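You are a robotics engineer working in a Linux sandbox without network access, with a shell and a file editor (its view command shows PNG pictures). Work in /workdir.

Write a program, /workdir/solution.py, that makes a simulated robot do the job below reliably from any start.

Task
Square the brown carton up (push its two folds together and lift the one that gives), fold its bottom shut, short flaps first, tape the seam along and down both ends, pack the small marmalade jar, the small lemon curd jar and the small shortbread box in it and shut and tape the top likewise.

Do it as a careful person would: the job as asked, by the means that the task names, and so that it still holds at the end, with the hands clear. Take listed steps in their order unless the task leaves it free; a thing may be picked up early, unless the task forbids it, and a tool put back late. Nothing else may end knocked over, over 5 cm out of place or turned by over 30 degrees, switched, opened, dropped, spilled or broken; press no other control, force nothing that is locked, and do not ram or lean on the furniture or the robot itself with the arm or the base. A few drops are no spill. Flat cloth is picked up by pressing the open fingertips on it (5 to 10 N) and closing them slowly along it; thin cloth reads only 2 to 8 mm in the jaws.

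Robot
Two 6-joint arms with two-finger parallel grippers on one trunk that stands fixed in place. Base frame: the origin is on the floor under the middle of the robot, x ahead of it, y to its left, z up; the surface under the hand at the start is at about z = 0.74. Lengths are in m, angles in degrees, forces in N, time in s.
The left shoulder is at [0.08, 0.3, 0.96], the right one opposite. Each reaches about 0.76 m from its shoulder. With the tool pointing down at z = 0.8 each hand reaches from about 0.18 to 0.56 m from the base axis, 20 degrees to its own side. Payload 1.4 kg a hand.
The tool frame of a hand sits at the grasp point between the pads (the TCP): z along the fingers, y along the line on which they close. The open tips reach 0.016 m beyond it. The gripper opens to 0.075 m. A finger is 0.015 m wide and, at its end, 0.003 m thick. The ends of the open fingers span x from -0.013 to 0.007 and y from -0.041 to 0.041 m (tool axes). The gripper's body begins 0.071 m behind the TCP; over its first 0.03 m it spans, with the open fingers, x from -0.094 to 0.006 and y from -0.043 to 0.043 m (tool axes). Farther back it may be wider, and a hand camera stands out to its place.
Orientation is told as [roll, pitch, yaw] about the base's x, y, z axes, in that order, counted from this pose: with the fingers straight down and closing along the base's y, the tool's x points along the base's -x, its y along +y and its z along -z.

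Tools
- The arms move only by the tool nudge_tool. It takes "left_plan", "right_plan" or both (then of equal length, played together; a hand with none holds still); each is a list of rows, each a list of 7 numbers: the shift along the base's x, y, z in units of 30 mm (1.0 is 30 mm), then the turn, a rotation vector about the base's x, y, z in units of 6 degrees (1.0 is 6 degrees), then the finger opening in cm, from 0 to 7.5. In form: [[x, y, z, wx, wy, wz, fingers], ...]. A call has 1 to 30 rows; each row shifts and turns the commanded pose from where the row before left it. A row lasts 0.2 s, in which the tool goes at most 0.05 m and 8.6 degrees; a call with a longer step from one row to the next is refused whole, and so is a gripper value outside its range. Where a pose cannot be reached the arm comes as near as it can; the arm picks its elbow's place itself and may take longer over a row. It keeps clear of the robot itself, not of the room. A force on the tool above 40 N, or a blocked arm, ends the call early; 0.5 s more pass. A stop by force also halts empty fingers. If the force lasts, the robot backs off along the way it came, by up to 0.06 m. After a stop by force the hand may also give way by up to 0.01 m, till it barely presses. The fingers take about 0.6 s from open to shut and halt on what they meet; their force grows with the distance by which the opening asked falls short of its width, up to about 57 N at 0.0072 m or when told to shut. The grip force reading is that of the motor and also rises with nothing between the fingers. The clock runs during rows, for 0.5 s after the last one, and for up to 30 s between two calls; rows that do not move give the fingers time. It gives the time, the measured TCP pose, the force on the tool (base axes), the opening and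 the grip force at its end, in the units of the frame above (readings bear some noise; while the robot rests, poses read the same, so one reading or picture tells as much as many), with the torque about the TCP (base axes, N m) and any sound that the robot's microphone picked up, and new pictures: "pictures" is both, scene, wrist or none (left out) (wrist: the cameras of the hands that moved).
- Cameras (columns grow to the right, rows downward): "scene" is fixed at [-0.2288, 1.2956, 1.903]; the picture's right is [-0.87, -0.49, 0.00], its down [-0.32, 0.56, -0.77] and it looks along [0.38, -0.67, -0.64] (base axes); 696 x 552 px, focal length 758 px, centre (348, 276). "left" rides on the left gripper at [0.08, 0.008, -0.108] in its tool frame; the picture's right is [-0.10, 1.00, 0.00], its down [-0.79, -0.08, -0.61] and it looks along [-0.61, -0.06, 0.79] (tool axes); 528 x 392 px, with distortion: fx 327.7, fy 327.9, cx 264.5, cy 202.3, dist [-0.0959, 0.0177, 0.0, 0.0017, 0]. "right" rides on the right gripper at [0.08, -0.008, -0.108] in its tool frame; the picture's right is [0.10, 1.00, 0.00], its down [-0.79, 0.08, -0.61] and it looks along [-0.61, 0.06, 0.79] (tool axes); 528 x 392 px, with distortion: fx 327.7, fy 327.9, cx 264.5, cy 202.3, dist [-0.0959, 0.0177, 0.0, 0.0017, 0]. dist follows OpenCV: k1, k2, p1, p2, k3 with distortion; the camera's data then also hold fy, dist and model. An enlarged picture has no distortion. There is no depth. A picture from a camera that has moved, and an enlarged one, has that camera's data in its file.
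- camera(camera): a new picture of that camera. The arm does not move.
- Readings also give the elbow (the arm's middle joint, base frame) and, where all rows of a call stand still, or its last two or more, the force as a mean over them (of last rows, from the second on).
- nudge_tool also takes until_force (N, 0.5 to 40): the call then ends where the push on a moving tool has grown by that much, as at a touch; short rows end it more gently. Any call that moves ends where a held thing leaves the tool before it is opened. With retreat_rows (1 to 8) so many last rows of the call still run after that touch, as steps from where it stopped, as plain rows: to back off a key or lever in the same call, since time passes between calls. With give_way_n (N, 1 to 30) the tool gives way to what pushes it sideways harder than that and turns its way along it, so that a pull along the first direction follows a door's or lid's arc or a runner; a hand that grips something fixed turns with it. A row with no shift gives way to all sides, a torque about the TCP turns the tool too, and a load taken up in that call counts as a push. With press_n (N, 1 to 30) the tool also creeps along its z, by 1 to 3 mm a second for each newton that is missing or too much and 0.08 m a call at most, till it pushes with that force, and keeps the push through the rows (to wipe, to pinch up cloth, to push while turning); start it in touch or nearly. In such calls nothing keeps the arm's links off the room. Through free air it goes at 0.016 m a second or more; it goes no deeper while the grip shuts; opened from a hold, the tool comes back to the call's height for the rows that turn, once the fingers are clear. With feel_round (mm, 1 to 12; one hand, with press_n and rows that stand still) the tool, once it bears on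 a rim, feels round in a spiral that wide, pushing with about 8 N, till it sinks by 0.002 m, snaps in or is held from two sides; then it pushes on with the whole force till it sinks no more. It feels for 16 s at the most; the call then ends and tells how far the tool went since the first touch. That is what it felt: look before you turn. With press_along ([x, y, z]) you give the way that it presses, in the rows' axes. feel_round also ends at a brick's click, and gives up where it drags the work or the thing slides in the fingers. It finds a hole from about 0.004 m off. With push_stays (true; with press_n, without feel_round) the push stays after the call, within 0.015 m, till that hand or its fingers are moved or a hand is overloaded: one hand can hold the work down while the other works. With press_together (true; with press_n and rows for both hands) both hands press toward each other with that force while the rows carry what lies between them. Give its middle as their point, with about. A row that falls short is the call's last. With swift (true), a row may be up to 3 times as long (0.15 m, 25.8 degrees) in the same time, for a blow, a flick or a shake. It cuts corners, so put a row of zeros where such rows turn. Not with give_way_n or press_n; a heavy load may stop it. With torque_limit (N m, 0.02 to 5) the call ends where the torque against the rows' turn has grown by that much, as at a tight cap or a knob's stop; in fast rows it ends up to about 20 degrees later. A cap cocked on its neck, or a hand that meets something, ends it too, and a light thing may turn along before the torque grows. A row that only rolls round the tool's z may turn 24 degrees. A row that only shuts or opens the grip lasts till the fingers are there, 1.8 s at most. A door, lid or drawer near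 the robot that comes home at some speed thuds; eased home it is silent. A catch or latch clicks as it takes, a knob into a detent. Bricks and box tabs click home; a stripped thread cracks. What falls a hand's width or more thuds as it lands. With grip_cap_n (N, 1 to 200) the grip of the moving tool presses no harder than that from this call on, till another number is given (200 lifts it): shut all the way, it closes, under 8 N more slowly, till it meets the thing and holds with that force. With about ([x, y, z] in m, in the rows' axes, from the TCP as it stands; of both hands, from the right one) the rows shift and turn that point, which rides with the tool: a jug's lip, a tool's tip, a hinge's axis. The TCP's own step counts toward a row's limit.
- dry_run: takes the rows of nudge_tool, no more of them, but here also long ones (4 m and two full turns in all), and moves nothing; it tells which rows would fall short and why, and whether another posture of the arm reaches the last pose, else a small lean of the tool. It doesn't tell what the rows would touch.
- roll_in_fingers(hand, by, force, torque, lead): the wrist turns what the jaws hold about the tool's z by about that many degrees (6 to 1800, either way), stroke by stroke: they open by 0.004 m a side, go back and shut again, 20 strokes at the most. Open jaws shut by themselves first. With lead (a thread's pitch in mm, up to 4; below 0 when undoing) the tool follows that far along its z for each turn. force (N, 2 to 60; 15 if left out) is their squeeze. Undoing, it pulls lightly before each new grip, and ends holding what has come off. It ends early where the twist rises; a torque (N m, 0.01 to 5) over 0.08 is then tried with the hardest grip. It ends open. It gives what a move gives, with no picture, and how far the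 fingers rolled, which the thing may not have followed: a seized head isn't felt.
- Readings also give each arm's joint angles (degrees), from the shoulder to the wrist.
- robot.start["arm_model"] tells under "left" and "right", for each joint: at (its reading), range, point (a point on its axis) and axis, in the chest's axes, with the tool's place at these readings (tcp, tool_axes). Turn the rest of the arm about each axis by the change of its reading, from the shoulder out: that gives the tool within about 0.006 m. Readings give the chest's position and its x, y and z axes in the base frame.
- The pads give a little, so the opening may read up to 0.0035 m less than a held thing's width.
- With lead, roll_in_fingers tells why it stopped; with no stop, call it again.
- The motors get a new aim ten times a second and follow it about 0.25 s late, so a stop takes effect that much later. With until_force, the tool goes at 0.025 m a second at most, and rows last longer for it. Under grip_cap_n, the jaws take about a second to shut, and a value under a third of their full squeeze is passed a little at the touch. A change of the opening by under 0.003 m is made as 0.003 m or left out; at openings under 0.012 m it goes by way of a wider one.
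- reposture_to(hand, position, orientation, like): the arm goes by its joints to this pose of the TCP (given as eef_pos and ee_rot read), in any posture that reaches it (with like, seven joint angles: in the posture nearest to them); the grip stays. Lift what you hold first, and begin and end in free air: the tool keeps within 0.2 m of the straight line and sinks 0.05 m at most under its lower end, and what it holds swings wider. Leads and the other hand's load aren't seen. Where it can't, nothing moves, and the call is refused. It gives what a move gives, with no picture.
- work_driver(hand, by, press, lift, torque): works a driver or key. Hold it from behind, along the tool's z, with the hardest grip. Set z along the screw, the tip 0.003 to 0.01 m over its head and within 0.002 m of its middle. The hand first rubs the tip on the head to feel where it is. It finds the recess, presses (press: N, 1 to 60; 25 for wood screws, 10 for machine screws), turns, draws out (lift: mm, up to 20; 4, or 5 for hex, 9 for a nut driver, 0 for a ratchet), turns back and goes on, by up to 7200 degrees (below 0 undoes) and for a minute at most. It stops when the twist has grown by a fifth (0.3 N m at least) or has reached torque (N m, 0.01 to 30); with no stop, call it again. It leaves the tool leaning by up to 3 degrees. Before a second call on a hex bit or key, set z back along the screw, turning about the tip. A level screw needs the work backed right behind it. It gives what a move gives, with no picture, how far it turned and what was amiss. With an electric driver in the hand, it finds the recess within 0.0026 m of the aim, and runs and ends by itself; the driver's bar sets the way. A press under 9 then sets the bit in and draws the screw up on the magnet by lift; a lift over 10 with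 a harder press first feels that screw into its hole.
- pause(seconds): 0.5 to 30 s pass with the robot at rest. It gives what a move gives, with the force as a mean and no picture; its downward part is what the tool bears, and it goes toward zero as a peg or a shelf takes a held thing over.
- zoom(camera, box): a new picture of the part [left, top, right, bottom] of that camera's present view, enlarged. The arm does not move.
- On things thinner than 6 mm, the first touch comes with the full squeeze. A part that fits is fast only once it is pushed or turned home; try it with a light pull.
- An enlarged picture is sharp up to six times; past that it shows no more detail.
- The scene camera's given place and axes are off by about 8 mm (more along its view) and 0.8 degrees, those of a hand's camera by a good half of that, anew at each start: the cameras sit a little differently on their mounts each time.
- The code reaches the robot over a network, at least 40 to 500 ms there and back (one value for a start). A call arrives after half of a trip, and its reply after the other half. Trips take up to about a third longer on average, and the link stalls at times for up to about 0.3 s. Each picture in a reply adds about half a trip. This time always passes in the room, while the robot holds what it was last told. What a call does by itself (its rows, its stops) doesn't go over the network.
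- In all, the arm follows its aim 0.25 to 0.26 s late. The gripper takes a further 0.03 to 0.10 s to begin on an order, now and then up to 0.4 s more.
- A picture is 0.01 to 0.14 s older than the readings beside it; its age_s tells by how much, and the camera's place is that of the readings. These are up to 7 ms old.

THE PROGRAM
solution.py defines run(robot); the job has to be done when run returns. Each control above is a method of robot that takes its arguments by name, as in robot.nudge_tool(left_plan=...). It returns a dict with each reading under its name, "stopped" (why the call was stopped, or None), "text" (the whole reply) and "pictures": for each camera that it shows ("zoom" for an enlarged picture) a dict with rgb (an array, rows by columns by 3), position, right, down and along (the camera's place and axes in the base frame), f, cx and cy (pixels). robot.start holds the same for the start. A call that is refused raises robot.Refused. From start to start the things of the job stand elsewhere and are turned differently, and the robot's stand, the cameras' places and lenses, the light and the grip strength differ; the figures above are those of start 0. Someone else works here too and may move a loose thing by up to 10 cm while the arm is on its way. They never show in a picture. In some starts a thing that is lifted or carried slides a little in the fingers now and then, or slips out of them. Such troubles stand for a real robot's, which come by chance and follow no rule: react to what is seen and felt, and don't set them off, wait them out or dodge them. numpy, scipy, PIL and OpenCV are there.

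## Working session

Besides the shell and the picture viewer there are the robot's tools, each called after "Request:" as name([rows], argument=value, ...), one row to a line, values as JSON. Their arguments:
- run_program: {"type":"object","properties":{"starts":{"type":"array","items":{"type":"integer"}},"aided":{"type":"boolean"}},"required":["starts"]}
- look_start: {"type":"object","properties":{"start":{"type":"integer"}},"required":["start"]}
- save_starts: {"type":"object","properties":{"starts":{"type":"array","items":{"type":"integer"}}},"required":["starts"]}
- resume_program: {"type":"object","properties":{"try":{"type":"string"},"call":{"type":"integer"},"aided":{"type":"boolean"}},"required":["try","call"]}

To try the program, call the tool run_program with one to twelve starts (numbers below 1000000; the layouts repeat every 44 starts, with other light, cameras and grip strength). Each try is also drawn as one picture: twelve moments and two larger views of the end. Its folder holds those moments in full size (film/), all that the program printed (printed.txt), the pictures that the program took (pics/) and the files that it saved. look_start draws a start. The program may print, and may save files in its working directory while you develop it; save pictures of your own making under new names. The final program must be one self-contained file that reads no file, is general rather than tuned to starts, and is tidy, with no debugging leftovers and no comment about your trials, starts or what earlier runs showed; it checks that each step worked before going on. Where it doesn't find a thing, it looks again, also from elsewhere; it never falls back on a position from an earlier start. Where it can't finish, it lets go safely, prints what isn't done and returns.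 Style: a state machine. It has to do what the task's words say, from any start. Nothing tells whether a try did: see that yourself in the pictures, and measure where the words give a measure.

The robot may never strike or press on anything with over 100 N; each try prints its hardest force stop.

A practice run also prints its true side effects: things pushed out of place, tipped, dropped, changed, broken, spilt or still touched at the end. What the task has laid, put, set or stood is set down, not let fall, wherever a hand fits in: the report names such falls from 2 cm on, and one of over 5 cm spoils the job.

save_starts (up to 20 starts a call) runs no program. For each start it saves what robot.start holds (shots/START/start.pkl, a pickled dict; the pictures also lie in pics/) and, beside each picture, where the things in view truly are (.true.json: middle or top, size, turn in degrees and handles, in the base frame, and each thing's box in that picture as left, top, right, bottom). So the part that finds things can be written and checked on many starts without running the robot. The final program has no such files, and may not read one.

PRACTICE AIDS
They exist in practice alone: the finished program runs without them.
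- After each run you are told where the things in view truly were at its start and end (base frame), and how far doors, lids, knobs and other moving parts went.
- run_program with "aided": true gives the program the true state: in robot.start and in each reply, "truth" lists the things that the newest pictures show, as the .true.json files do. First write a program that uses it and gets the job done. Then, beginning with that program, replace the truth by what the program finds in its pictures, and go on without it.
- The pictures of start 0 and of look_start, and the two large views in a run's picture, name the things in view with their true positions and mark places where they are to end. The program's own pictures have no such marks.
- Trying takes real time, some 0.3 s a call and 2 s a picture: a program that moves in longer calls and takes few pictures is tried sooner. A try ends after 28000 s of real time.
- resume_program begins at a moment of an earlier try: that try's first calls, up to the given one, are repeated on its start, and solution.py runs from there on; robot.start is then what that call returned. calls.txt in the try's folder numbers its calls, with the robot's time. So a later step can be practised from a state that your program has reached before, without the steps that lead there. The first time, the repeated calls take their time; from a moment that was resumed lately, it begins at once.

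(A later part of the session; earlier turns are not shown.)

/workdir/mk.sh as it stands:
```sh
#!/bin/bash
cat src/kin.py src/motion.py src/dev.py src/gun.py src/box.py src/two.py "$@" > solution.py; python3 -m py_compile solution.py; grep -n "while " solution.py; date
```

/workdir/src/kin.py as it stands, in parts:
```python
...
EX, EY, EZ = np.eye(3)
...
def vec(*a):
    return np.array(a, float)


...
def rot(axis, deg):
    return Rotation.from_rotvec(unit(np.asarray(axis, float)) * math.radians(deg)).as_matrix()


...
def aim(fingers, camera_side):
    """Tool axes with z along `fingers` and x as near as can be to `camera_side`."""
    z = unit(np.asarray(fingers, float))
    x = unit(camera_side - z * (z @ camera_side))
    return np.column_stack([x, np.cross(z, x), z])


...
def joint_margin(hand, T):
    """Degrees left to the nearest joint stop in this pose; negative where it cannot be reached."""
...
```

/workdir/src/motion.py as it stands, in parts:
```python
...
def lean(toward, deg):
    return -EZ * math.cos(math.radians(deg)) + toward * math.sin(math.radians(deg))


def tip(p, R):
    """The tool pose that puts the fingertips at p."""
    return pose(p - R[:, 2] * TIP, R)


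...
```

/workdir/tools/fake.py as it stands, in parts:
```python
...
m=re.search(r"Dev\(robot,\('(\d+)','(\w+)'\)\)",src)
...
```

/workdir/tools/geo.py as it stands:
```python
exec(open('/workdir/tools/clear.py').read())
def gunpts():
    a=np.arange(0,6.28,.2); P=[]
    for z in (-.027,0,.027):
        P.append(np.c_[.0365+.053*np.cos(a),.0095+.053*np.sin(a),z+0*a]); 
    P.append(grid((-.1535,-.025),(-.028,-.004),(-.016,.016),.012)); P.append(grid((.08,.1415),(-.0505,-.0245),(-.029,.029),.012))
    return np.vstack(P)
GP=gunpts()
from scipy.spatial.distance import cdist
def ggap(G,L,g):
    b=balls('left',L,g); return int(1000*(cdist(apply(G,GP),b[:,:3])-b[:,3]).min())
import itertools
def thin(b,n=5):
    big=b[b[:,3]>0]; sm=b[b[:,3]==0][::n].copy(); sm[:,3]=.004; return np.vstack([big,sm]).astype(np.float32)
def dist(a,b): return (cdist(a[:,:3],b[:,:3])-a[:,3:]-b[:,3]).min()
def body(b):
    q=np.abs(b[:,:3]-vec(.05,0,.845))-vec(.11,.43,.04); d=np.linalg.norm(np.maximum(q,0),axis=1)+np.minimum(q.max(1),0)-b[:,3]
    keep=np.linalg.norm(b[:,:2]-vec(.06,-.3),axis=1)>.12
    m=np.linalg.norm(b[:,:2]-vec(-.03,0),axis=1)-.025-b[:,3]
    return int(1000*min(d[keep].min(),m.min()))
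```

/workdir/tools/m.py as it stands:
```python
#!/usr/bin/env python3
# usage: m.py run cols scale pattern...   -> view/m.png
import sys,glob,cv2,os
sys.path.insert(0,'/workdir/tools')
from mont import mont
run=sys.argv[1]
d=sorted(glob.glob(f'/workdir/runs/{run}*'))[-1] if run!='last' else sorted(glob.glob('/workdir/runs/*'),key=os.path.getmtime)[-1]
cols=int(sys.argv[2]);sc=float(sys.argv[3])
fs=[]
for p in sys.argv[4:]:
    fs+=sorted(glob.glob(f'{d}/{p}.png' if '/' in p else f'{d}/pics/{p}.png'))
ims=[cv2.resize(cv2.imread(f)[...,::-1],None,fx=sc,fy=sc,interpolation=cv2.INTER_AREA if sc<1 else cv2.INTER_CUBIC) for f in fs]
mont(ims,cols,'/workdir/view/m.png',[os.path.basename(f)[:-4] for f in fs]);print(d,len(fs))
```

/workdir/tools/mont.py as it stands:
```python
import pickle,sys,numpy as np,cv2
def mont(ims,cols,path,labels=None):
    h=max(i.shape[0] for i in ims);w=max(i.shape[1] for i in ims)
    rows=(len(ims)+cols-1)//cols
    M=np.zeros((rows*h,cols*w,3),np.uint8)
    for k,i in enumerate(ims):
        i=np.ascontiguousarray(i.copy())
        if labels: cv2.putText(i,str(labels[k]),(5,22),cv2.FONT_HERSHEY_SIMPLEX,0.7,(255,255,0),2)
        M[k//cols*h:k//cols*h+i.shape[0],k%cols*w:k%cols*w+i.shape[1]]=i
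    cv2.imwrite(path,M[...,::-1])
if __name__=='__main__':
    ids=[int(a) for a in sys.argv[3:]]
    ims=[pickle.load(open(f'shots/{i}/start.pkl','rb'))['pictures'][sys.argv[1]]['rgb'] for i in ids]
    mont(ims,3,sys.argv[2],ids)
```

```bash
cd /workdir && ./L | cut -c1-230; python3 tools/m.py last 4 0.5 '*_zoom' '*_scene'
```

```text
   >> 209.4 None ['heard: rip']
touch 209.4/7 r tip=[ 440 -169 1037] e=[-1  1  5] de=[ 1 -1  0] F=[10 -4 -1] w=21.8
   roller [-107    3  113] p 4
   >> 211.4 None ['heard: rip']
up 211.4/10 r tip=[ 436 -157 1073] e=[-2  5 -1] de=[1 0 0] F=[  5  -5 -11] w=21.8
   roller [-102    1  147] p 7
   >> 217.2 None ['heard: rip, rip']
-60 217.2/18 r tip=[ 396  -41 1085] e=[0 5 1] de=[2 0 1] F=[-2 -7 -1] w=21.8
   roller [-48   5 167] p 28
   >> 231.3 None ['heard: rip, rip, rip, rip, rip']
end 231.3/35 r tip=[ 331  133 1065] e=[ 1 -2  3] de=[ 2  0 -1] F=[  1 -12  -3] w=21.8
   roller [ 94   1 168] p 43
drop 234.0/39 r tip=[ 321  163 1028] e=[ 0  3 12] de=[ 5  0 -1] F=[0 1 1] w=21.8
   roller [132   3 126] p 40
25 235.4/41 r tip=[ 342  115 1047] e=[3 6 5] de=[ 2 -1 -1] F=[ 1 12 -2] w=21.8
   roller [131   8 126] p 23
10 236.7/42 r tip=[ 357   67 1054] e=[1 3 7] de=[ 1  0 -1] F=[ 3 10  0] w=21.8
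   roller [127   5 128] p 9
   >> 238.0 None ['heard: snap']
-5 238.0/44 r tip=[ 374   21 1050] e=[ 1  2 10] de=[ 1 -1 -1] F=[ 3  8 -2] w=21.8
   roller [126   6 132] p -6
   truth: bb=90 bw=92 fb=90 ft=1 lb=90 lt=0 lw=88 rw=88 | carton [321 -90 856] y-70.0 t90 | pe gun [ 355 -402  769] y179.0 t0
MARK one call 154
clamp 261.8/68 l tip=[350  44 877] e=[3 0 2] de=[ 0 -1  1] F=[-7  9  0] w=0.0
clamp 261.8/68 r tip=[ 422 -153  871] e=[ 5 -2 -4] de=[-1  0 -1] F=[10 -9 -1] w=0.0
turned 265.0/72 l tip=[428  63 885] e=[-17  -9  10] de=[-3  3 -1] F=[-14   0   1] w=0.0
turned 265.0/72 r tip=[312 -61 905] e=[17 12 30] de=[ 4 -5  0] F=[ 7  1 -1] w=0.0
   truth: bb=90 bw=92 fb=90 ft=1 lb=90 lt=0 lw=88 | carton [369 -23 856] y-117.0 t90 | pe gun [ 355 -402  769] y179.0 t0
a 134.0
clamp 271.7/79 l tip=[339  37 908] e=[ 20 -16  33] de=[-5 -7  0] F=[-3  4  0] w=0.0
clamp 271.7/79 r tip=[420 -41 904] e=[-2 12 29] de=[5 0 1] F=[ 9 -4  7] w=0.0
turned 275.7/83 l tip=[401  38 887] e=[-22 -13  12] de=[-3  3 -3] F=[-10   1   0] w=0.0
turned 275.7/83 r tip=[334 -41 903] e=[17 10 28] de=[ 3 -5  0] F=[ 6  3 -2] w=0.0
   truth: bb=90 bw=92 fb=90 ft=-0 lb=90 lt=0 lw=88 rt=-0 | carton [380 -22 856] y-133.0 t90 | pe gun [ 355 -402  769] y179.0 t0
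a 134.0
clamp 282.5/90 l tip=[319  61 910] e=[ 21 -13  35] de=[-4 -7  0] F=[-4  6  0] w=0.0
clamp 282.5/90 r tip=[441 -61 903] e=[-2 14 28] de=[6 0 0] F=[ 9 -4  6] w=0.0
turned 284.5/92 l tip=[346  55 898] e=[  8 -14  23] de=[-3 -4 -2] F=[-8  1  0] w=0.0
turned 284.5/92 r tip=[ 395 -104  903] e=[-7 25 28] de=[8 0 3] F=[6 0 6] w=0.0
   truth: bb=90 bw=92 fb=90 ft=-0 lb=90 lw=88 rb=90 rt=-0 rw=88 | carton [336 -21 856] y-133.0 t90 | pe gun [ 355 -402  769] y179.0 t0
MARK round call 173
{'name': 'red tape gun', 'centre': [0.355, -0.402, 0.769], 'size': [0.307, 0.125, 0.058], 'yaw': 179.0, 'tilt': 0, 'foot_top_z': [0.74, 0.798], 'handles': [[0.449, -0.386, 0.769]]}
touch 317.2/127 r tip=[ 421 -131 1043] e=[-4 18  6] de=[5 0 4] F=[-7 -6 -4] w=21.8
   roller [-79   5 116] p 0
up 319.3/130 r tip=[ 413 -115 1085] e=[-9 24  8] de=[7 0 6] F=[  3  -2 -12] w=21.8
   roller [-66   3 157] p 1
-60 325.0/136 r tip=[ 384  -22 1049] e=[  0   0 -39] de=[-3  4  0] F=[ -2 -10  -5] w=21.8
   roller [-63 -16 133] p 31
end 338.7/153 r tip=[ 326  164 1041] e=[  2   2 -25] de=[2 2 0] F=[ -1 -12  -4] w=21.8
   roller [ 98  -2 140] p 43
drop 341.4/156 r tip=[ 318  183 1021] e=[ 2 -5  3] de=[ 1  0 -1] F=[ 1 -1  0] w=21.8
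   roller [114   1 122] p 44
25 343.1/158 r tip=[ 335  136 1043] e=[ 2  0 -3] de=[1 0 0] F=[ 1  9 -6] w=21.8
   roller [122   2 119] p 25
10 344.6/160 r tip=[ 351   89 1054] e=[3 0 2] de=[ 2  0 -1] F=[ 2 10 -4] w=21.8
   roller [125   5 124] p 9
-5 345.8/162 r tip=[ 367   41 1047] e=[ 4 -1  2] de=[ 1 -1 -1] F=[ 3  9 -5] w=21.8
   roller [122   7 125] p -6
   truth: bb=90 fb=90 ft=0 lb=90 lw=88 | carton [196 242 850] y-110.0 t87 | pe gun [ 459 -312 1096] y-96.0 t88
   truth: bb=90 bt=0 bw=92 fb=90 ft=0 lb=90 lw=88 rb=90 rt=-0 rw=88 | carton [195 242 850] y-109.0 t87 | pe gun [ 356 -405  769] y178.0 t0
MARK two call 205
clamp 369.7/188 l tip=[389  56 931] e=[ 51 -13  56] de=[ -3 -18   0] F=[-2  6  9] w=0.0
clamp 369.7/188 r tip=[ 397 -120  874] e=[-5  9 -1] de=[1 1 1] F=[ 8 -2 -2] w=0.0
turned 371.2/190 l tip=[380  91 883] e=[  0 -13   8] de=[-3 -3 -3] F=[-8 -2  0] w=0.0
turned 371.2/190 r tip=[375 -90 883] e=[-5 14  8] de=[3 0 3] F=[ 7 -2 -3] w=0.0
   truth: bb=90 bt=6 bw=92 fb=90 ft=-0 lb=90 lw=88 rt=1 rw=88 | carton [312 217 885] y-81.0 t180 | pe gun [ 356 -405  769] y178.0 t0
clamp 379.6/198 l tip=[404  75 915] e=[ 24 -29  57] de=[ -5 -15  -4] F=[-4  5 15] w=54.4
clamp 379.6/198 r tip=[375 -87 869] e=[-5 17 11] de=[ 2 -1  3] F=[-3 -2  2] w=55.1
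rolled 384.5/202 l tip=[365  72 863] e=[  5 -32  51] de=[-10   7   7] F=[-10  -2  14] w=56.1
rolled 384.5/202 r tip=[367 -82 824] e=[ 7 22 12] de=[ 5 -1 -1] F=[-10   2   2] w=55.1
   truth: bb=90 bt=6 bw=92 fb=90 ft=-0 lb=90 lt=1 lw=88 rt=1 rw=88 | carton [315 148 887] y-75.0 t179
   truth: bb=90 bt=6 bw=92 fb=90 ft=-0 lb=90 lt=2 lw=88 rt=1 rw=88 | carton [295 184 885] y-75.0 t180 | pe gun [ 356 -405  769] y178.0 t0
MARK side call 218
   >> 391.6 stopped in row 7 (left hand): the force on the tool passed its limit at 46 N (the readings are from after the stop); the commanded pose is now the measured one ['stopped in row 7 (left hand): the force on the tool pass
CUT 391.6/212 l tip=[367  86 911] e=[0 0 0] de=[0 0 0] F=[ 2 -5 -1] w=54.7
CUT 391.6/212 r tip=[ 354 -131  813] e=[0 0 0] de=[0 0 0] F=[-1  3 -5] w=55.1
   truth: bb=90 bt=6 bw=91 fb=90 ft=-0 lb=90 lt=1 lw=89 rt=1 rw=89 | carton [323 154 885] y-72.0 t180
/workdir/runs/054_start17 12
```

View /workdir/view/m.png

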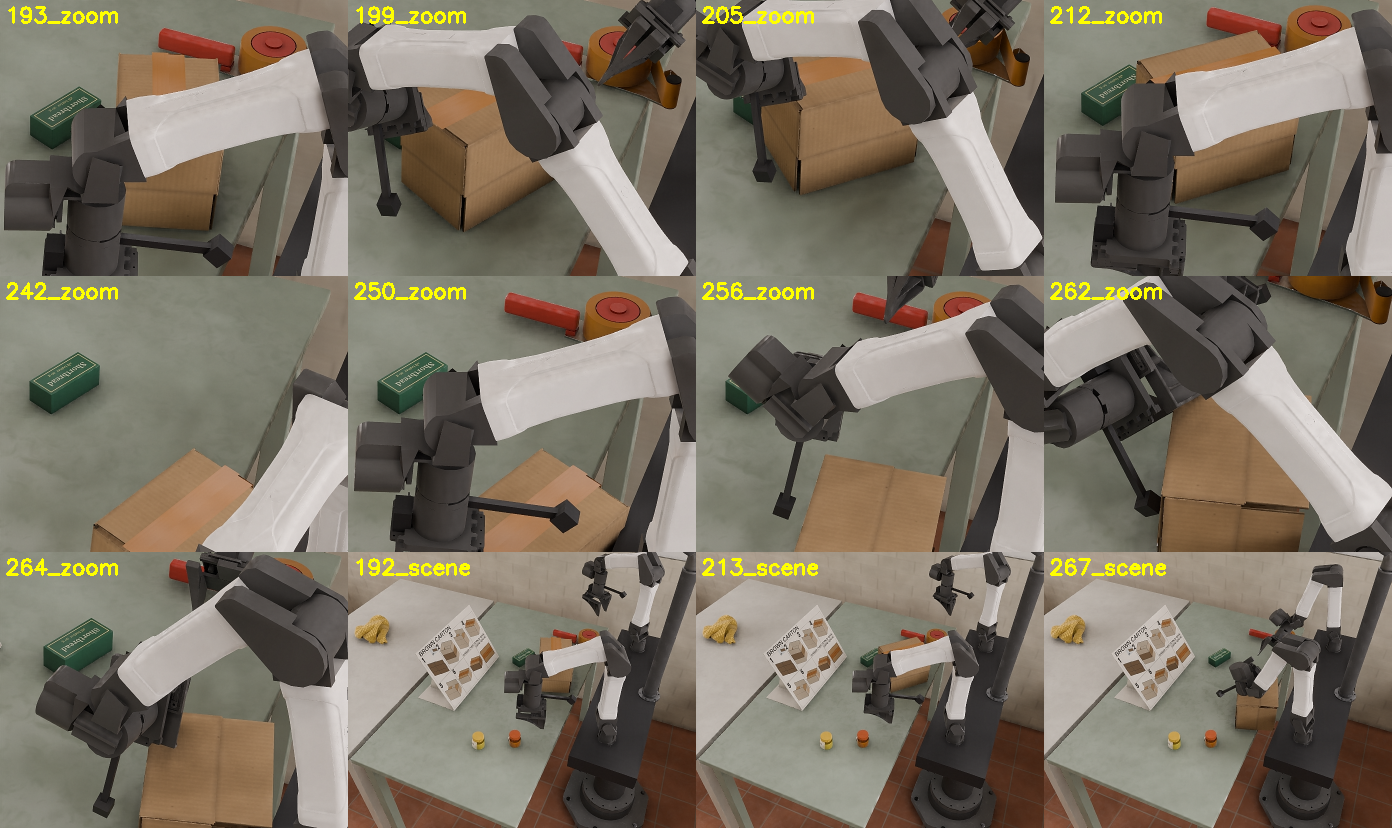

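```bash
cd /workdir
cat > tools/steer.py <<'EOF'
exec(open('/workdir/tools/geo.py').read())
hd=lambda a: rot(EZ,a)@EX
def cage(M,beta,off,z,psi,lam,g=.06,out=0):
    c=M+hd(beta+off)*(.1277)+hd(beta)*out+EZ*z; dl=psi-(beta-180); o=hd(psi)
    return tip(c+hd(beta-180+2*dl)*g/2,aim(lean(o,lam),-o))
for H in (.164,.095):
 for M in (vec(.33,0,.74),vec(.37,0,.74)):
  print(H,M)
  for beta in (43,65,90,115,137):
    best=[]
    for dl,lam in itertools.product(range(-30,31,5),(46,52,58,64)):
        psi=beta-180+dl; m=[]
        for off in (-9.6,9.6):
            m.append(joint_margin('left',cage(M,beta,off,H-.04,psi,lam))); m.append(joint_margin('left',cage(M,beta,off,H+.015,psi,lam,out=.012)))
        best.append((int(min(m)),dl,lam))
    best.sort(key=lambda b:-(min(b[0],15)-abs(b[1])*.2)); print('  ',beta,best[:5])
EOF
time python3 tools/steer.py | tr -d "',"
```

```text
0.164 [0.33 0.   0.74]
   43 [(16 30 46) (17 30 52) (16 30 58) (13 30 64) (9 25 46)]
   65 [(18 5 46) (16 5 52) (24 10 46) (24 10 52) (21 10 58)]
   90 [(41 0 46) (37 0 52) (31 0 58) (25 0 64) (40 -5 46)]
   115 [(22 0 46) (17 0 52) (23 -5 46) (18 -5 52) (22 5 46)]
   137 [(20 0 46) (20 -5 46) (14 0 52) (20 5 46) (20 -10 46)]
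0.164 [0.37 0.   0.74]
   43 [(4 30 46) (4 30 52) (3 30 58) (1 30 64) (-6 25 46)]
   65 [(17 10 46) (17 10 52) (15 10 58) (24 15 46) (25 15 52)]
   90 [(42 0 46) (37 0 52) (31 0 58) (25 0 64) (37 -5 46)]
   115 [(29 0 46) (24 0 52) (18 0 58) (30 -5 46) (25 -5 52)]
   137 [(26 0 46) (19 0 52) (26 -5 46) (19 -5 52) (26 5 46)]
0.095 [0.33 0.   0.74]
   43 [(15 20 46) (21 25 46) (17 25 52) (28 30 46) (25 30 52)]
   65 [(16 0 46) (23 5 46) (18 5 52) (30 10 46) (26 10 52)]
   90 [(34 0 46) (31 0 52) (29 0 58) (25 0 64) (36 -5 46)]
   115 [(15 -5 46) (14 0 46) (16 -10 46) (14 5 46) (17 -15 46)]
   137 [(12 0 46) (12 -5 46) (12 5 46) (12 -10 46) (12 10 46)]
0.095 [0.37 0.   0.74]
   43 [(20 30 46) (19 30 52) (18 30 58) (12 25 46) (13 30 64)]
   65 [(20 5 46) (16 5 52) (13 0 46) (27 10 46) (23 10 52)]
   90 [(44 0 46) (37 0 52) (31 0 58) (25 0 64) (42 -5 46)]
   115 [(22 0 46) (17 0 52) (23 -5 46) (18 -5 52) (21 5 46)]
   137 [(19 0 46) (19 -5 46) (19 5 46) (19 -10 46) (13 0 52)]
real	0m2.323s
user	0m1.744s
sys	0m0.228s
```

```bash
cd /workdir && cat src/two.py && cat exp/s1.py && cat tools/steer.py
```

```text
HALF_L, HALF_W = .104, .074
HOME={h: pose(vec(.27,.40*SIDE[h],.95),downward(20*SIDE[h])) for h in HANDS}
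def azimuth(v): return math.degrees(math.atan2(v[1],v[0]))
def heading(a): return rot(EZ,a)@EX
def clamp_pose(h,c,n):
    s=SIDE[h]; a=azimuth(n*vec(1,s,1)); o=heading(s*np.interp(a,(45,90,135),(-98,-80,-64)))
    return tip(c,aim(lean(o,62),-o)@rot(EZ,s*np.interp(a,(45,135),(-30,30))))
def stroke(d,M,a,rho,M2,a2,H,zc,F=5,first=True):
    def S(M,a,out,z,f=0): return {h:(clamp_pose(h,M+heading(a)*SIDE[h]*(rho+out)+EZ*z,heading(a)*SIDE[h]),-heading(a)*SIDE[h]*f) for h in HANDS}
    def go(L,**k): return d.mv(left=[x['left'] for x in L],right=[x['right'] for x in L],**k)
    go([S(M,a,.02,H+.03),S(M,a,.018,zc)],grip=0,free=True,step=.04,deg=8)
    n=max(2,int(abs(a2-a)/12)+1)
    go([S(M,a,0,zc),S(M,a,0,zc,F)],step=.01,rest=1); d.show('clamp')
    go([S(M+(M2-M)*k,a+(a2-a)*k,0,zc,F) for k in np.arange(1,n+1)/n],step=.015,deg=6); d.show('turned')
    go([S(M2,a2,.003,zc),S(M2,a2,.018,zc),S(M2,a2,.02,H+.03)],step=.02)
def roll_pose(h,c,u,th,out=0,lam=57):
    s=SIDE[h]; return tip(c-s*u*(HALF_L+out),rot(u,th)@aim(lean(s*u,lam),-s*u))
def roll(d,u,cs,th0=45,F=7):
    """cs: list of (centre, fraction of the quarter turn)"""
    def S(c,k,out=0,f=0,dz=0): return {h:(shifted(roll_pose(h,c,u,th0-90*k,out),EZ*dz),SIDE[h]*u*f) for h in HANDS}
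    def go(L,**k): return d.mv(left=[x['left'] for x in L],right=[x['right'] for x in L],**k)
    c0,c1=cs[0][0],cs[-1][0]
    go([S(c0,.45,.04,0,.02),S(c0,0,.02)],grip=5.5,free=True,step=.04,deg=8); d.settle(HANDS,.004,1)
    go([S(c0,0),S(c0,0,0,F)],step=.01,rest=1); d.show('clamp')
    go([S(c,k,0,F) for c,k in cs[1:]],step=.012,deg=5); d.show('rolled'); d.zoom_at(c1,.45); d.angles()
    go([S(c1,1,.003),S(c1,1,.025),S(c1,.5,.04,0,.02)],step=.02,deg=8)
def strip(d,M,u,H,V):
    t=-u; w=np.cross(EZ,u); B=np.c_[t,w,EZ]
    def look(tag):
        d.show(tag,['right']); G=d.at('right')@inv(V); log('   roller',mm((apply(G,ROLLER)-M)@B),'p',round(math.degrees(math.asin(-G[:3,0]@t))))
    P=lambda s,z,p,f=0*EZ: (gun_pose(M+t*s+EZ*(H+z-.007),t,p)@V,f)
    d.mv(right=P(-.14,-.049,5)); d.settle(['right'])
    d.mv(right=[P(-.116,-.049,5),P(-.112,-.049,5,t*5)],step=.006,rest=1); look('touch')
    d.mv(right=[P(-.112,-.009,8,t*5)],step=.006); look('up')
    d.mv(right=[P(-.112,.006,12,t*3),P(-.10,.012,20,t*1.5-EZ*3),P(-.08,.012,25,t*1-EZ*5),P(-.06,.012,30,t*1-EZ*6)],step=.006); look('-60')
    G=d.goal('left'); d.mv(left=[G,shifted(G,EZ*.03+t*.03),shifted(G,EZ*.08+t*.16),AWAY],step=.04,deg=8)
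    d.mv(right=[P(0,.012,40,-EZ*6),P(.09,.012,45,-EZ*6)],step=.008); look('end')
    d.mv(right=[P(.115,.012,45,-EZ*2),P(.116,-.035,45)],step=.008); look('drop')
    for p in (25,10,-5):
        d.mv(right=[P(.121,-.035,p)]); look(p)
        if 'snap' in d.last['text']: break
    d.mv(right=[P(.15,0,15),P(.15,.07,15),P(-.1,.09,15),P(-.25,.06,5)],step=.04,deg=8)
def hold(d,M,u,H):
    T=both_pose(M,u,1,90,r=.05,g=.046,ins=.04,lam=52,zh=H-.002)
    d.mv(left=[shifted(T,EZ*.06-u*.04),shifted(T,EZ*.02)],grip=4.6,step=.04,deg=8,free=True); d.mv(left=[(T,-EZ*2),(T,-EZ*14)],step=.01)
def gun_down(d,G,V):
    a=d.arms['right']; d.mv(right=[turned(shifted(G@V,EZ*.15),(G@V)[:3,3]+EZ*.15,EY,-20),shifted(G@V,EZ*.03)],step=.03,deg=7); d.mv(right=G@V,step=.008); a.load=0; a.push_point=vec(0,0,TIP); d.mv(right=G@V); d.fingers('right',6); d.mv(right=shifted(G@V,EZ*.06))
def gun_up(d,G,V):
    a=d.arms['right']; d.mv(right=[shifted(G@V,EZ*.12),shifted(G@V,EZ*.04)],grip=6,step=.04,deg=8,free=True); d.settle(['right']); d.mv(right=G@V,step=.015); d.fingers('right',0)
    a.load=4.5; a.load_point=apply(inv(V),vec(-.02,0,0)); a.push_point=apply(inv(V),ROLLER); d.mv(right=shifted(G@V,EZ*.14),step=.02)
def frame2(d,M=None,a=None):
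    if hasattr(d.robot._r,'fake'): return (M,-heading(a))
    T=d.truth; c=vec(*T['carton']['centre']); m=vec(*T['carton inside']['top']) if 'carton inside' in T else None
    u=heading(T['carton']['yaw']); w=np.cross(EZ,u); M=vec(m[0],m[1],.74)
    return (M,u) if u[1]<0 else (M,-u)
def run(robot):
    d=Dev(robot,('049','near')); M,u,w=frame(d); V=d.k['V']; H=.164
    def look(): d.zoom_at(M+EZ*.12,.5); d.angles(1)
    strip(d,M,u,H,V); G=pose(vec(.35,-.40,.769),rot(EZ,180)); gun_down(d,G,V); d.mv(left=HOME['left'],right=HOME['right'],step=.045,deg=8); d.pic('scene'); look(); d.mark('one')
    M,u=frame2(d,M,110); a=azimuth(-u); C=vec(.37,0,.74)
    stroke(d,M,a,HALF_L,C,44,H,.135); look(); M,u=frame2(d,C,44); a=45+(azimuth(u)-45+30)%90-30+90; log('a',a)
    stroke(d,M,a,HALF_W,C,44,H,.135); look(); M,u=frame2(d,C,134); a=azimuth(-u); log('a',a)
    stroke(d,M,a,HALF_L,vec(.37,-.03,.74),108,H,.135); d.mv(left=HOME['left'],right=HOME['right'],step=.045,deg=8); look(); M,u=frame2(d,vec(.37,-.03,.74),108); d.pic('scene'); d.pic('right'); d.mark('round')
    g=d.truth['red tape gun']; log(g)
    if not hasattr(robot,'fake'): G=pose(vec(*g['centre']),rot(EZ,g['yaw']))
    V=grasp(0,1,-.045); d.k['V']=V
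    gun_up(d,G,V); hold(d,M,u,H); t=-u
    d.mv(right=gun_pose(M-t*.22+EZ*(H+.04),t,5)@V,step=.035,deg=7)
    strip(d,M,u,H,V); look(); gun_down(d,G,V); d.mv(left=HOME['left'],right=HOME['right'],step=.045,deg=8); look(); d.mark('two')
    M,u=frame2(d,M,108); stroke(d,M,azimuth(-u),HALF_L,vec(.38,0,.74),90,H,.135); look(); M,u=frame2(d,vec(.38,0,.74),90); w=np.cross(EZ,u)
    roll(d,u,[(M+EZ*.118,0),(M+EZ*.14,.1),(M+EZ*.148,.35),(M+EZ*.135-w*.01,.65),(M+EZ*.095-w*.02,.92),(M+EZ*.072-w*.02,1)]); look(); d.mark('side')
    M=M-w*.02
    roll(d,u,[(M+EZ*.074,0),(M+EZ*.095,.1),(M+EZ*.10,.4),(M+EZ*.09,.75),(M+EZ*.065,.95),(M+EZ*.046,1)]); look(); d.mark('upright')
exec(open('/workdir/tools/geo.py').read())
hd=lambda a: rot(EZ,a)@EX
def cage(M,beta,off,z,psi,lam,g=.06,out=0):
    c=M+hd(beta+off)*(.1277)+hd(beta)*out+EZ*z; dl=psi-(beta-180); o=hd(psi)
    return tip(c+hd(beta-180+2*dl)*g/2,aim(lean(o,lam),-o))
for H in (.164,.095):
 for M in (vec(.33,0,.74),vec(.37,0,.74)):
  print(H,M)
  for beta in (43,65,90,115,137):
    best=[]
    for dl,lam in itertools.product(range(-30,31,5),(46,52,58,64)):
        psi=beta-180+dl; m=[]
        for off in (-9.6,9.6):
            m.append(joint_margin('left',cage(M,beta,off,H-.04,psi,lam))); m.append(joint_margin('left',cage(M,beta,off,H+.015,psi,lam,out=.012)))
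        best.append((int(min(m)),dl,lam))
    best.sort(key=lambda b:-(min(b[0],15)-abs(b[1])*.2)); print('  ',beta,best[:5])
```

```bash
cd /workdir && cat src/motion.py && cat src/dev.py && cat mk.sh && wc -l src/*.py
```

```text
# ---------------------------------------------------------------- moving the arms

class Trouble(Exception):
    """A step cannot go on as planned."""


TIP = 0.016
JOINT_LAG = vec(0.4, 1.1, 1.0, 1.2, 1.4, 1.0)
JOINT_STIFFNESS = vec(80, 80, 80, 10, 10, 10)


def lean(toward, deg):
    return -EZ * math.cos(math.radians(deg)) + toward * math.sin(math.radians(deg))


def tip(p, R):
    """The tool pose that puts the fingertips at p."""
    return pose(p - R[:, 2] * TIP, R)


def tip_of(T):
    return T[:3, 3] + T[:3, 2] * TIP


class Arm:
    """One arm: where it is wanted, what it was told, and how far each joint must be led against its friction."""

    def __init__(self, hand, reply):
        self.hand = hand
        self.grip = min(7.5, round(reply[hand + "_gripper_width"] * 100, 1))
        self.bias = np.zeros(6)
        self.lag = JOINT_LAG.copy()
        self.push_point = vec(0, 0, TIP)
        self.load, self.load_point = 0.0, np.zeros(3)
        self.offset = np.zeros(6)
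        self.forget(reply)

    def place(self, reply):
        """Where the tool truly is at these readings."""
        return arm_frames(self.hand, self.joints(read_pose(reply, self.hand)) + self.offset)[0]

    def forget(self, reply):
        self.goal, self.told = self.place(reply), read_pose(reply, self.hand)
        self.q = self.joints(self.goal)
        self.way = np.zeros(6)
        self.trim = np.zeros(6)
        self.run = np.zeros(6)
        self.push = np.zeros(6)

    def joints(self, T):
        found = solve_arm(self.hand, T)
        if found is None:
            raise Trouble(f"the {self.hand} hand cannot reach {np.round(T[:3, 3], 3)}")
        return found[0]

    def order(self):
        R, weight = self.goal[:3, :3], self.load * EZ
        wrench = self.push + np.r_[weight, np.cross(R @ self.push_point, self.push[:3]) + np.cross(R @ self.load_point, weight)]
        give = np.degrees(jacobian(self.hand, self.q).T @ wrench / JOINT_STIFFNESS)
        q = self.q - self.offset + self.bias + self.way * self.lag + self.trim + give
        return arm_frames(self.hand, np.clip(q, JOINT_RANGE[:, 0] + 0.5, JOINT_RANGE[:, 1] - 0.5))[0]

    def head_for(self, T, push):
        """The order that brings the arm one step on, to T, pushing there with the given force."""
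        q = self.joints(T)
        dq = q - self.q
        self.run = np.where(self.run * dq >= 0, self.run + dq, dq)
        flips = (np.abs(self.run) > 0.15) & (np.sign(self.run) != self.way)
        self.way = np.where(flips, np.sign(self.run), self.way)
        self.trim[flips] = 0
        self.q, self.goal, self.push = q, T, push
        return self.order()

    def learn(self, T):
        """Take in how a move through free air ended."""
        short = np.clip(self.q - self.joints(T), -2, 2)
        went = np.abs(self.run) > 2.0
        self.bias += np.where(went, 0.35 * short, 0)
        self.lag = np.clip(self.lag + np.where(went, 0.25 * short * self.way, 0), 0.5 * JOINT_LAG, 1.8 * JOINT_LAG)

    def correct(self, T):
        """The order that takes up what is left between T and the goal."""
        short = self.q - self.joints(T)
        off = np.abs(short) > 0.12
        back = off & (np.sign(short) != self.way)
        self.trim = np.where(back, 0, self.trim + np.where(off, short, 0))
        self.way = np.where(back, np.sign(short), self.way)
        self.run = np.where(back, 0, self.run)
        return self.order()


class Mover:
    """Both arms, moved along paths of tool poses in the base frame."""

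    def __init__(self, robot):
        self.robot = robot
        self.last = robot.start
        self.arms = {h: Arm(h, robot.start) for h in HANDS}

    def take(self, reply):
        self.last = reply
        return reply

    def at(self, hand):
        return self.arms[hand].place(self.last)

    def goal(self, hand):
        return self.arms[hand].goal

    def width(self, hand):
        return self.last[hand + "_gripper_width"]

    def miss(self, hand):
        """How far the fingertips are from where they were sent."""
        return tip_of(self.at(hand)) - tip_of(self.goal(hand))

    def send(self, orders, **options):
        """Play lists of orders (a pose and an opening each), one list for each hand; False if a call was cut short."""
        hands = list(orders)
        rows, told = {h: [] for h in hands}, {h: [self.arms[h].told] for h in hands}
        for ends in zip(*orders.values()):
            starts = [told[h][-1] for h in hands]
            gaps = np.array([apart(A, B) for A, (B, _) in zip(starts, ends)])
            n = max(1, math.ceil((gaps / (0.048, 8.3)).max()))
            for h, A, (B, grip) in zip(hands, starts, ends):
                step = [*((B[:3, 3] - A[:3, 3]) / 0.03 / n), *(rotvec(B[:3, :3] @ A[:3, :3].T) / 6 / n), grip]
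                rows[h] += [[float(x) for x in step]] * n
                told[h] += [blend(A, B, (i + 1) / n) for i in range(n)]
        total = len(rows[hands[0]])
        size = math.ceil(total / math.ceil(total / 30))
        for a in range(0, total, size):
            reply = self.take(self.robot.nudge_tool(**{h + "_plan": rows[h][a:a + size] for h in hands}, **options))
            if reply["stopped"] or "out of reach" in reply["text"]:
                for h in hands:
                    self.arms[h].forget(reply)
                return False
            for h in hands:
                self.arms[h].told = told[h][min(total, a + size)]
        return True

    def go(self, paths, step=0.03, deg=5.5, grip=None, rest=0, free=False, **options):
        """Move hands in step through their lists of stations: a pose, or a pose with a force to push with and an opening."""
        paths = {h: p if isinstance(p, list) else [p] for h, p in paths.items()}
        steps = {h: [(self.goal(h), self.arms[h].push, self.arms[h].grip if grip is None else grip)] for h in paths}
        for i in range(max(map(len, paths.values()))):
            legs = {}
            for h, p in paths.items():
                end = p[min(i, len(p) - 1)]
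                end = end if isinstance(end, tuple) else (end,)
                T, push, opening = *end, *(None, np.zeros(3), steps[h][-1][2])[len(end):]
                legs[h] = (*steps[h][-1], T, np.r_[push, 0, 0, 0][:6], opening)
            sizes = np.array([(*apart(A, B), np.linalg.norm(g - f)) for A, f, _, B, g, _ in legs.values()])
            n = max(1, math.ceil((sizes / (step, deg, 3.0)).max() - 1e-6))
            for h, (A, f, a, B, g, b) in legs.items():
                steps[h] += [(blend(A, B, t), f + t * (g - f), round(a + t * (b - a), 2)) for t in np.arange(1, n + 1) / n]
        for h in paths:
            for T, _, _ in steps[h]:
                self.arms[h].joints(T)
            self.arms[h].grip = steps[h][-1][2]
        orders = {h: [(self.arms[h].head_for(T, f), g) for T, f, g in p[1:] + p[-1:] * rest] for h, p in steps.items()}
        done = self.send(orders, **options)
        if done and free:
            for h in paths:
                self.arms[h].learn(self.at(h))
        return done

    def settle(self, hands, within=0.002, tries=3):
        """Take up the last millimetres of a move in free air."""
        for _ in range(tries):
            off = [h for h in hands if np.linalg.norm(self.miss(h)) > within or apart(self.at(h), self.goal(h))[1] > 1.2]
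            if not off:
                return
            self.send({h: [(self.arms[h].correct(self.at(h)), self.arms[h].grip)] for h in off})

    def fingers(self, hand, opening, **options):
        self.arms[hand].grip = opening
        self.send({hand: [(self.arms[hand].told, opening)] * 3}, **options)
        return self.width(hand)


# ---- dev only
import json, pickle, faulthandler, time
faulthandler.dump_traceback_later(1500, exit=True)
np.set_printoptions(precision=4, suppress=True, linewidth=200)
_t0 = time.time()
_log = open("log.txt", "w")
def log(*a):
    _log.write(" ".join(str(x) for x in a) + "\n"); _log.flush()
def save(name, obj):
    pickle.dump(obj, open(name + ".pkl", "wb"))
def mm(v): return np.round(np.asarray(v) * 1000).astype(int)

class DevMixin:
    truth = None
    def take(self, r):
        if self.truth is None: self.truth = {}
        if "left_eef_pos" in r: self.last = r
        if "truth" in r:
            self.seen = r["truth"] or []
            for t in self.seen:
                self.truth[t["name"].replace("brown ", "").replace("small ", "")] = t
        if "left_eef_pos" in r:
            extra = [l for l in r["text"].split("\n") if not l.startswith(("left_", "right_", "clock", "chest", "left joints", "right joints", "stops so far"))]
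            if extra or r["stopped"]: log("   >>", r["clock"], r["stopped"], extra)
        return r

    def show(self, tag, hands=HANDS):
        r = self.last
        for h in hands:
            T = self.at(h)
            log(f"{tag} {r['clock']}/{time.time()-_t0:.0f} {h[0]} tip={mm(tip_of(T))} e={mm(self.miss(h))} de={np.round(rotvec(T[:3,:3]@self.goal(h)[:3,:3].T)).astype(int)} F={np.round(r[h+'_ft_force']).astype(int)} w={r[h+'_gripper_width']*1000:.1f}")

    def angles(self, gun=False):
        ab = lambda n: "".join(x[0] for x in n.split()[2:])
        T = sorted(getattr(self, "seen", []), key=lambda t: t["name"])
        log("   truth:", " ".join(f"{ab(t['name'])[:2]}={t['now']:.0f}" for t in T if "now" in t),
              " ".join(f"| {t['name'][-6:]} {mm(t.get('centre', t.get('top')))} y{t.get('yaw')} t{t.get('tilt')}" for t in T
                       if t["name"] == "brown carton" or gun and "gun" in t["name"] or "tape" in t["name"] and "gun" not in t["name"]))

    def pic(self, cam, box=None):
        r = self.robot.zoom(camera=cam, box=[int(b) for b in box]) if box is not None else self.robot.camera(camera=cam)
        self.take(r)
        c = next(iter(r["pictures"].values()))
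        if cam == "scene" and box is None: self.scene_cam = c
        return c

    def zoom_at(self, p, size):
        c = getattr(self, "scene_cam", None) or self.robot.start["pictures"].get("scene") or self.pic("scene")
        d = np.asarray(p) - c["position"]
        z = d @ c["along"]
        u, v = c["cx"] + c["f"] * (d @ c["right"]) / z, c["cy"] + c["f"] * (d @ c["down"]) / z
        w = min(c["f"] * size / z / 2, 347)
        u = min(max(u, w), 696 - w); hh = w * 552 / 696; v = min(max(v, hh), 552 - hh)
        return self.pic("scene", [u - w, v - hh, u + w, v + hh])

class Counted:
    def __init__(self, robot):
        self._r, self.calls, self.start, self.Refused = robot, 0, robot.start, robot.Refused
    def __getattr__(self, name):
        f = getattr(self._r, name)
        def g(**kw):
            self.calls += 1
            return f(**kw)
        return g

class Dev(DevMixin, Mover):
    def __init__(self, robot, resume=None):
        Mover.__init__(self, Counted(robot)); self.k = {}
        if resume:
            import glob
            s = pickle.load(open(sorted(glob.glob(f"/workdir/runs/{resume[0]}*/mark_{resume[1]}.pkl"))[-1], "rb"))
            for h in HANDS: self.arms[h].__dict__.update(s["arms"][h]); self.arms[h].push = np.r_[self.arms[h].push, 0, 0, 0][:6]
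            self.robot.calls, self.truth, self.k, self.scene_cam = s["calls"], s["truth"], s["k"], s["scene"]
        self.take(robot.start)
    def mark(self, name):
        self.take(self.robot.pause(seconds=0.5))
        c = getattr(self, "scene_cam", None) or self.robot.start["pictures"].get("scene")
        save("mark_" + name, dict(arms={h: dict(a.__dict__) for h, a in self.arms.items()}, calls=self.robot.calls, truth=self.truth, k=self.k,
                                  scene={k: v for k, v in c.items() if k != "rgb"}))
        log("MARK", name, "call", self.robot.calls)
    def mv(self, left=None, right=None, must=True, **kw):
        ok = self.go({h: p for h, p in (("left", left), ("right", right)) if p is not None}, **kw)
        if must and not ok:
            self.show("CUT"); self.pic("scene"); self.angles(); raise Trouble("cut")
        return ok
#!/bin/bash
cat src/kin.py src/motion.py src/dev.py src/gun.py src/box.py src/two.py "$@" > solution.py; python3 -m py_compile solution.py; grep -n "while " solution.py; date
   73 src/box.py
   86 src/dev.py
    8 src/gun.py
  153 src/kin.py
  180 src/motion.py
   56 src/two.py
  556 total
```

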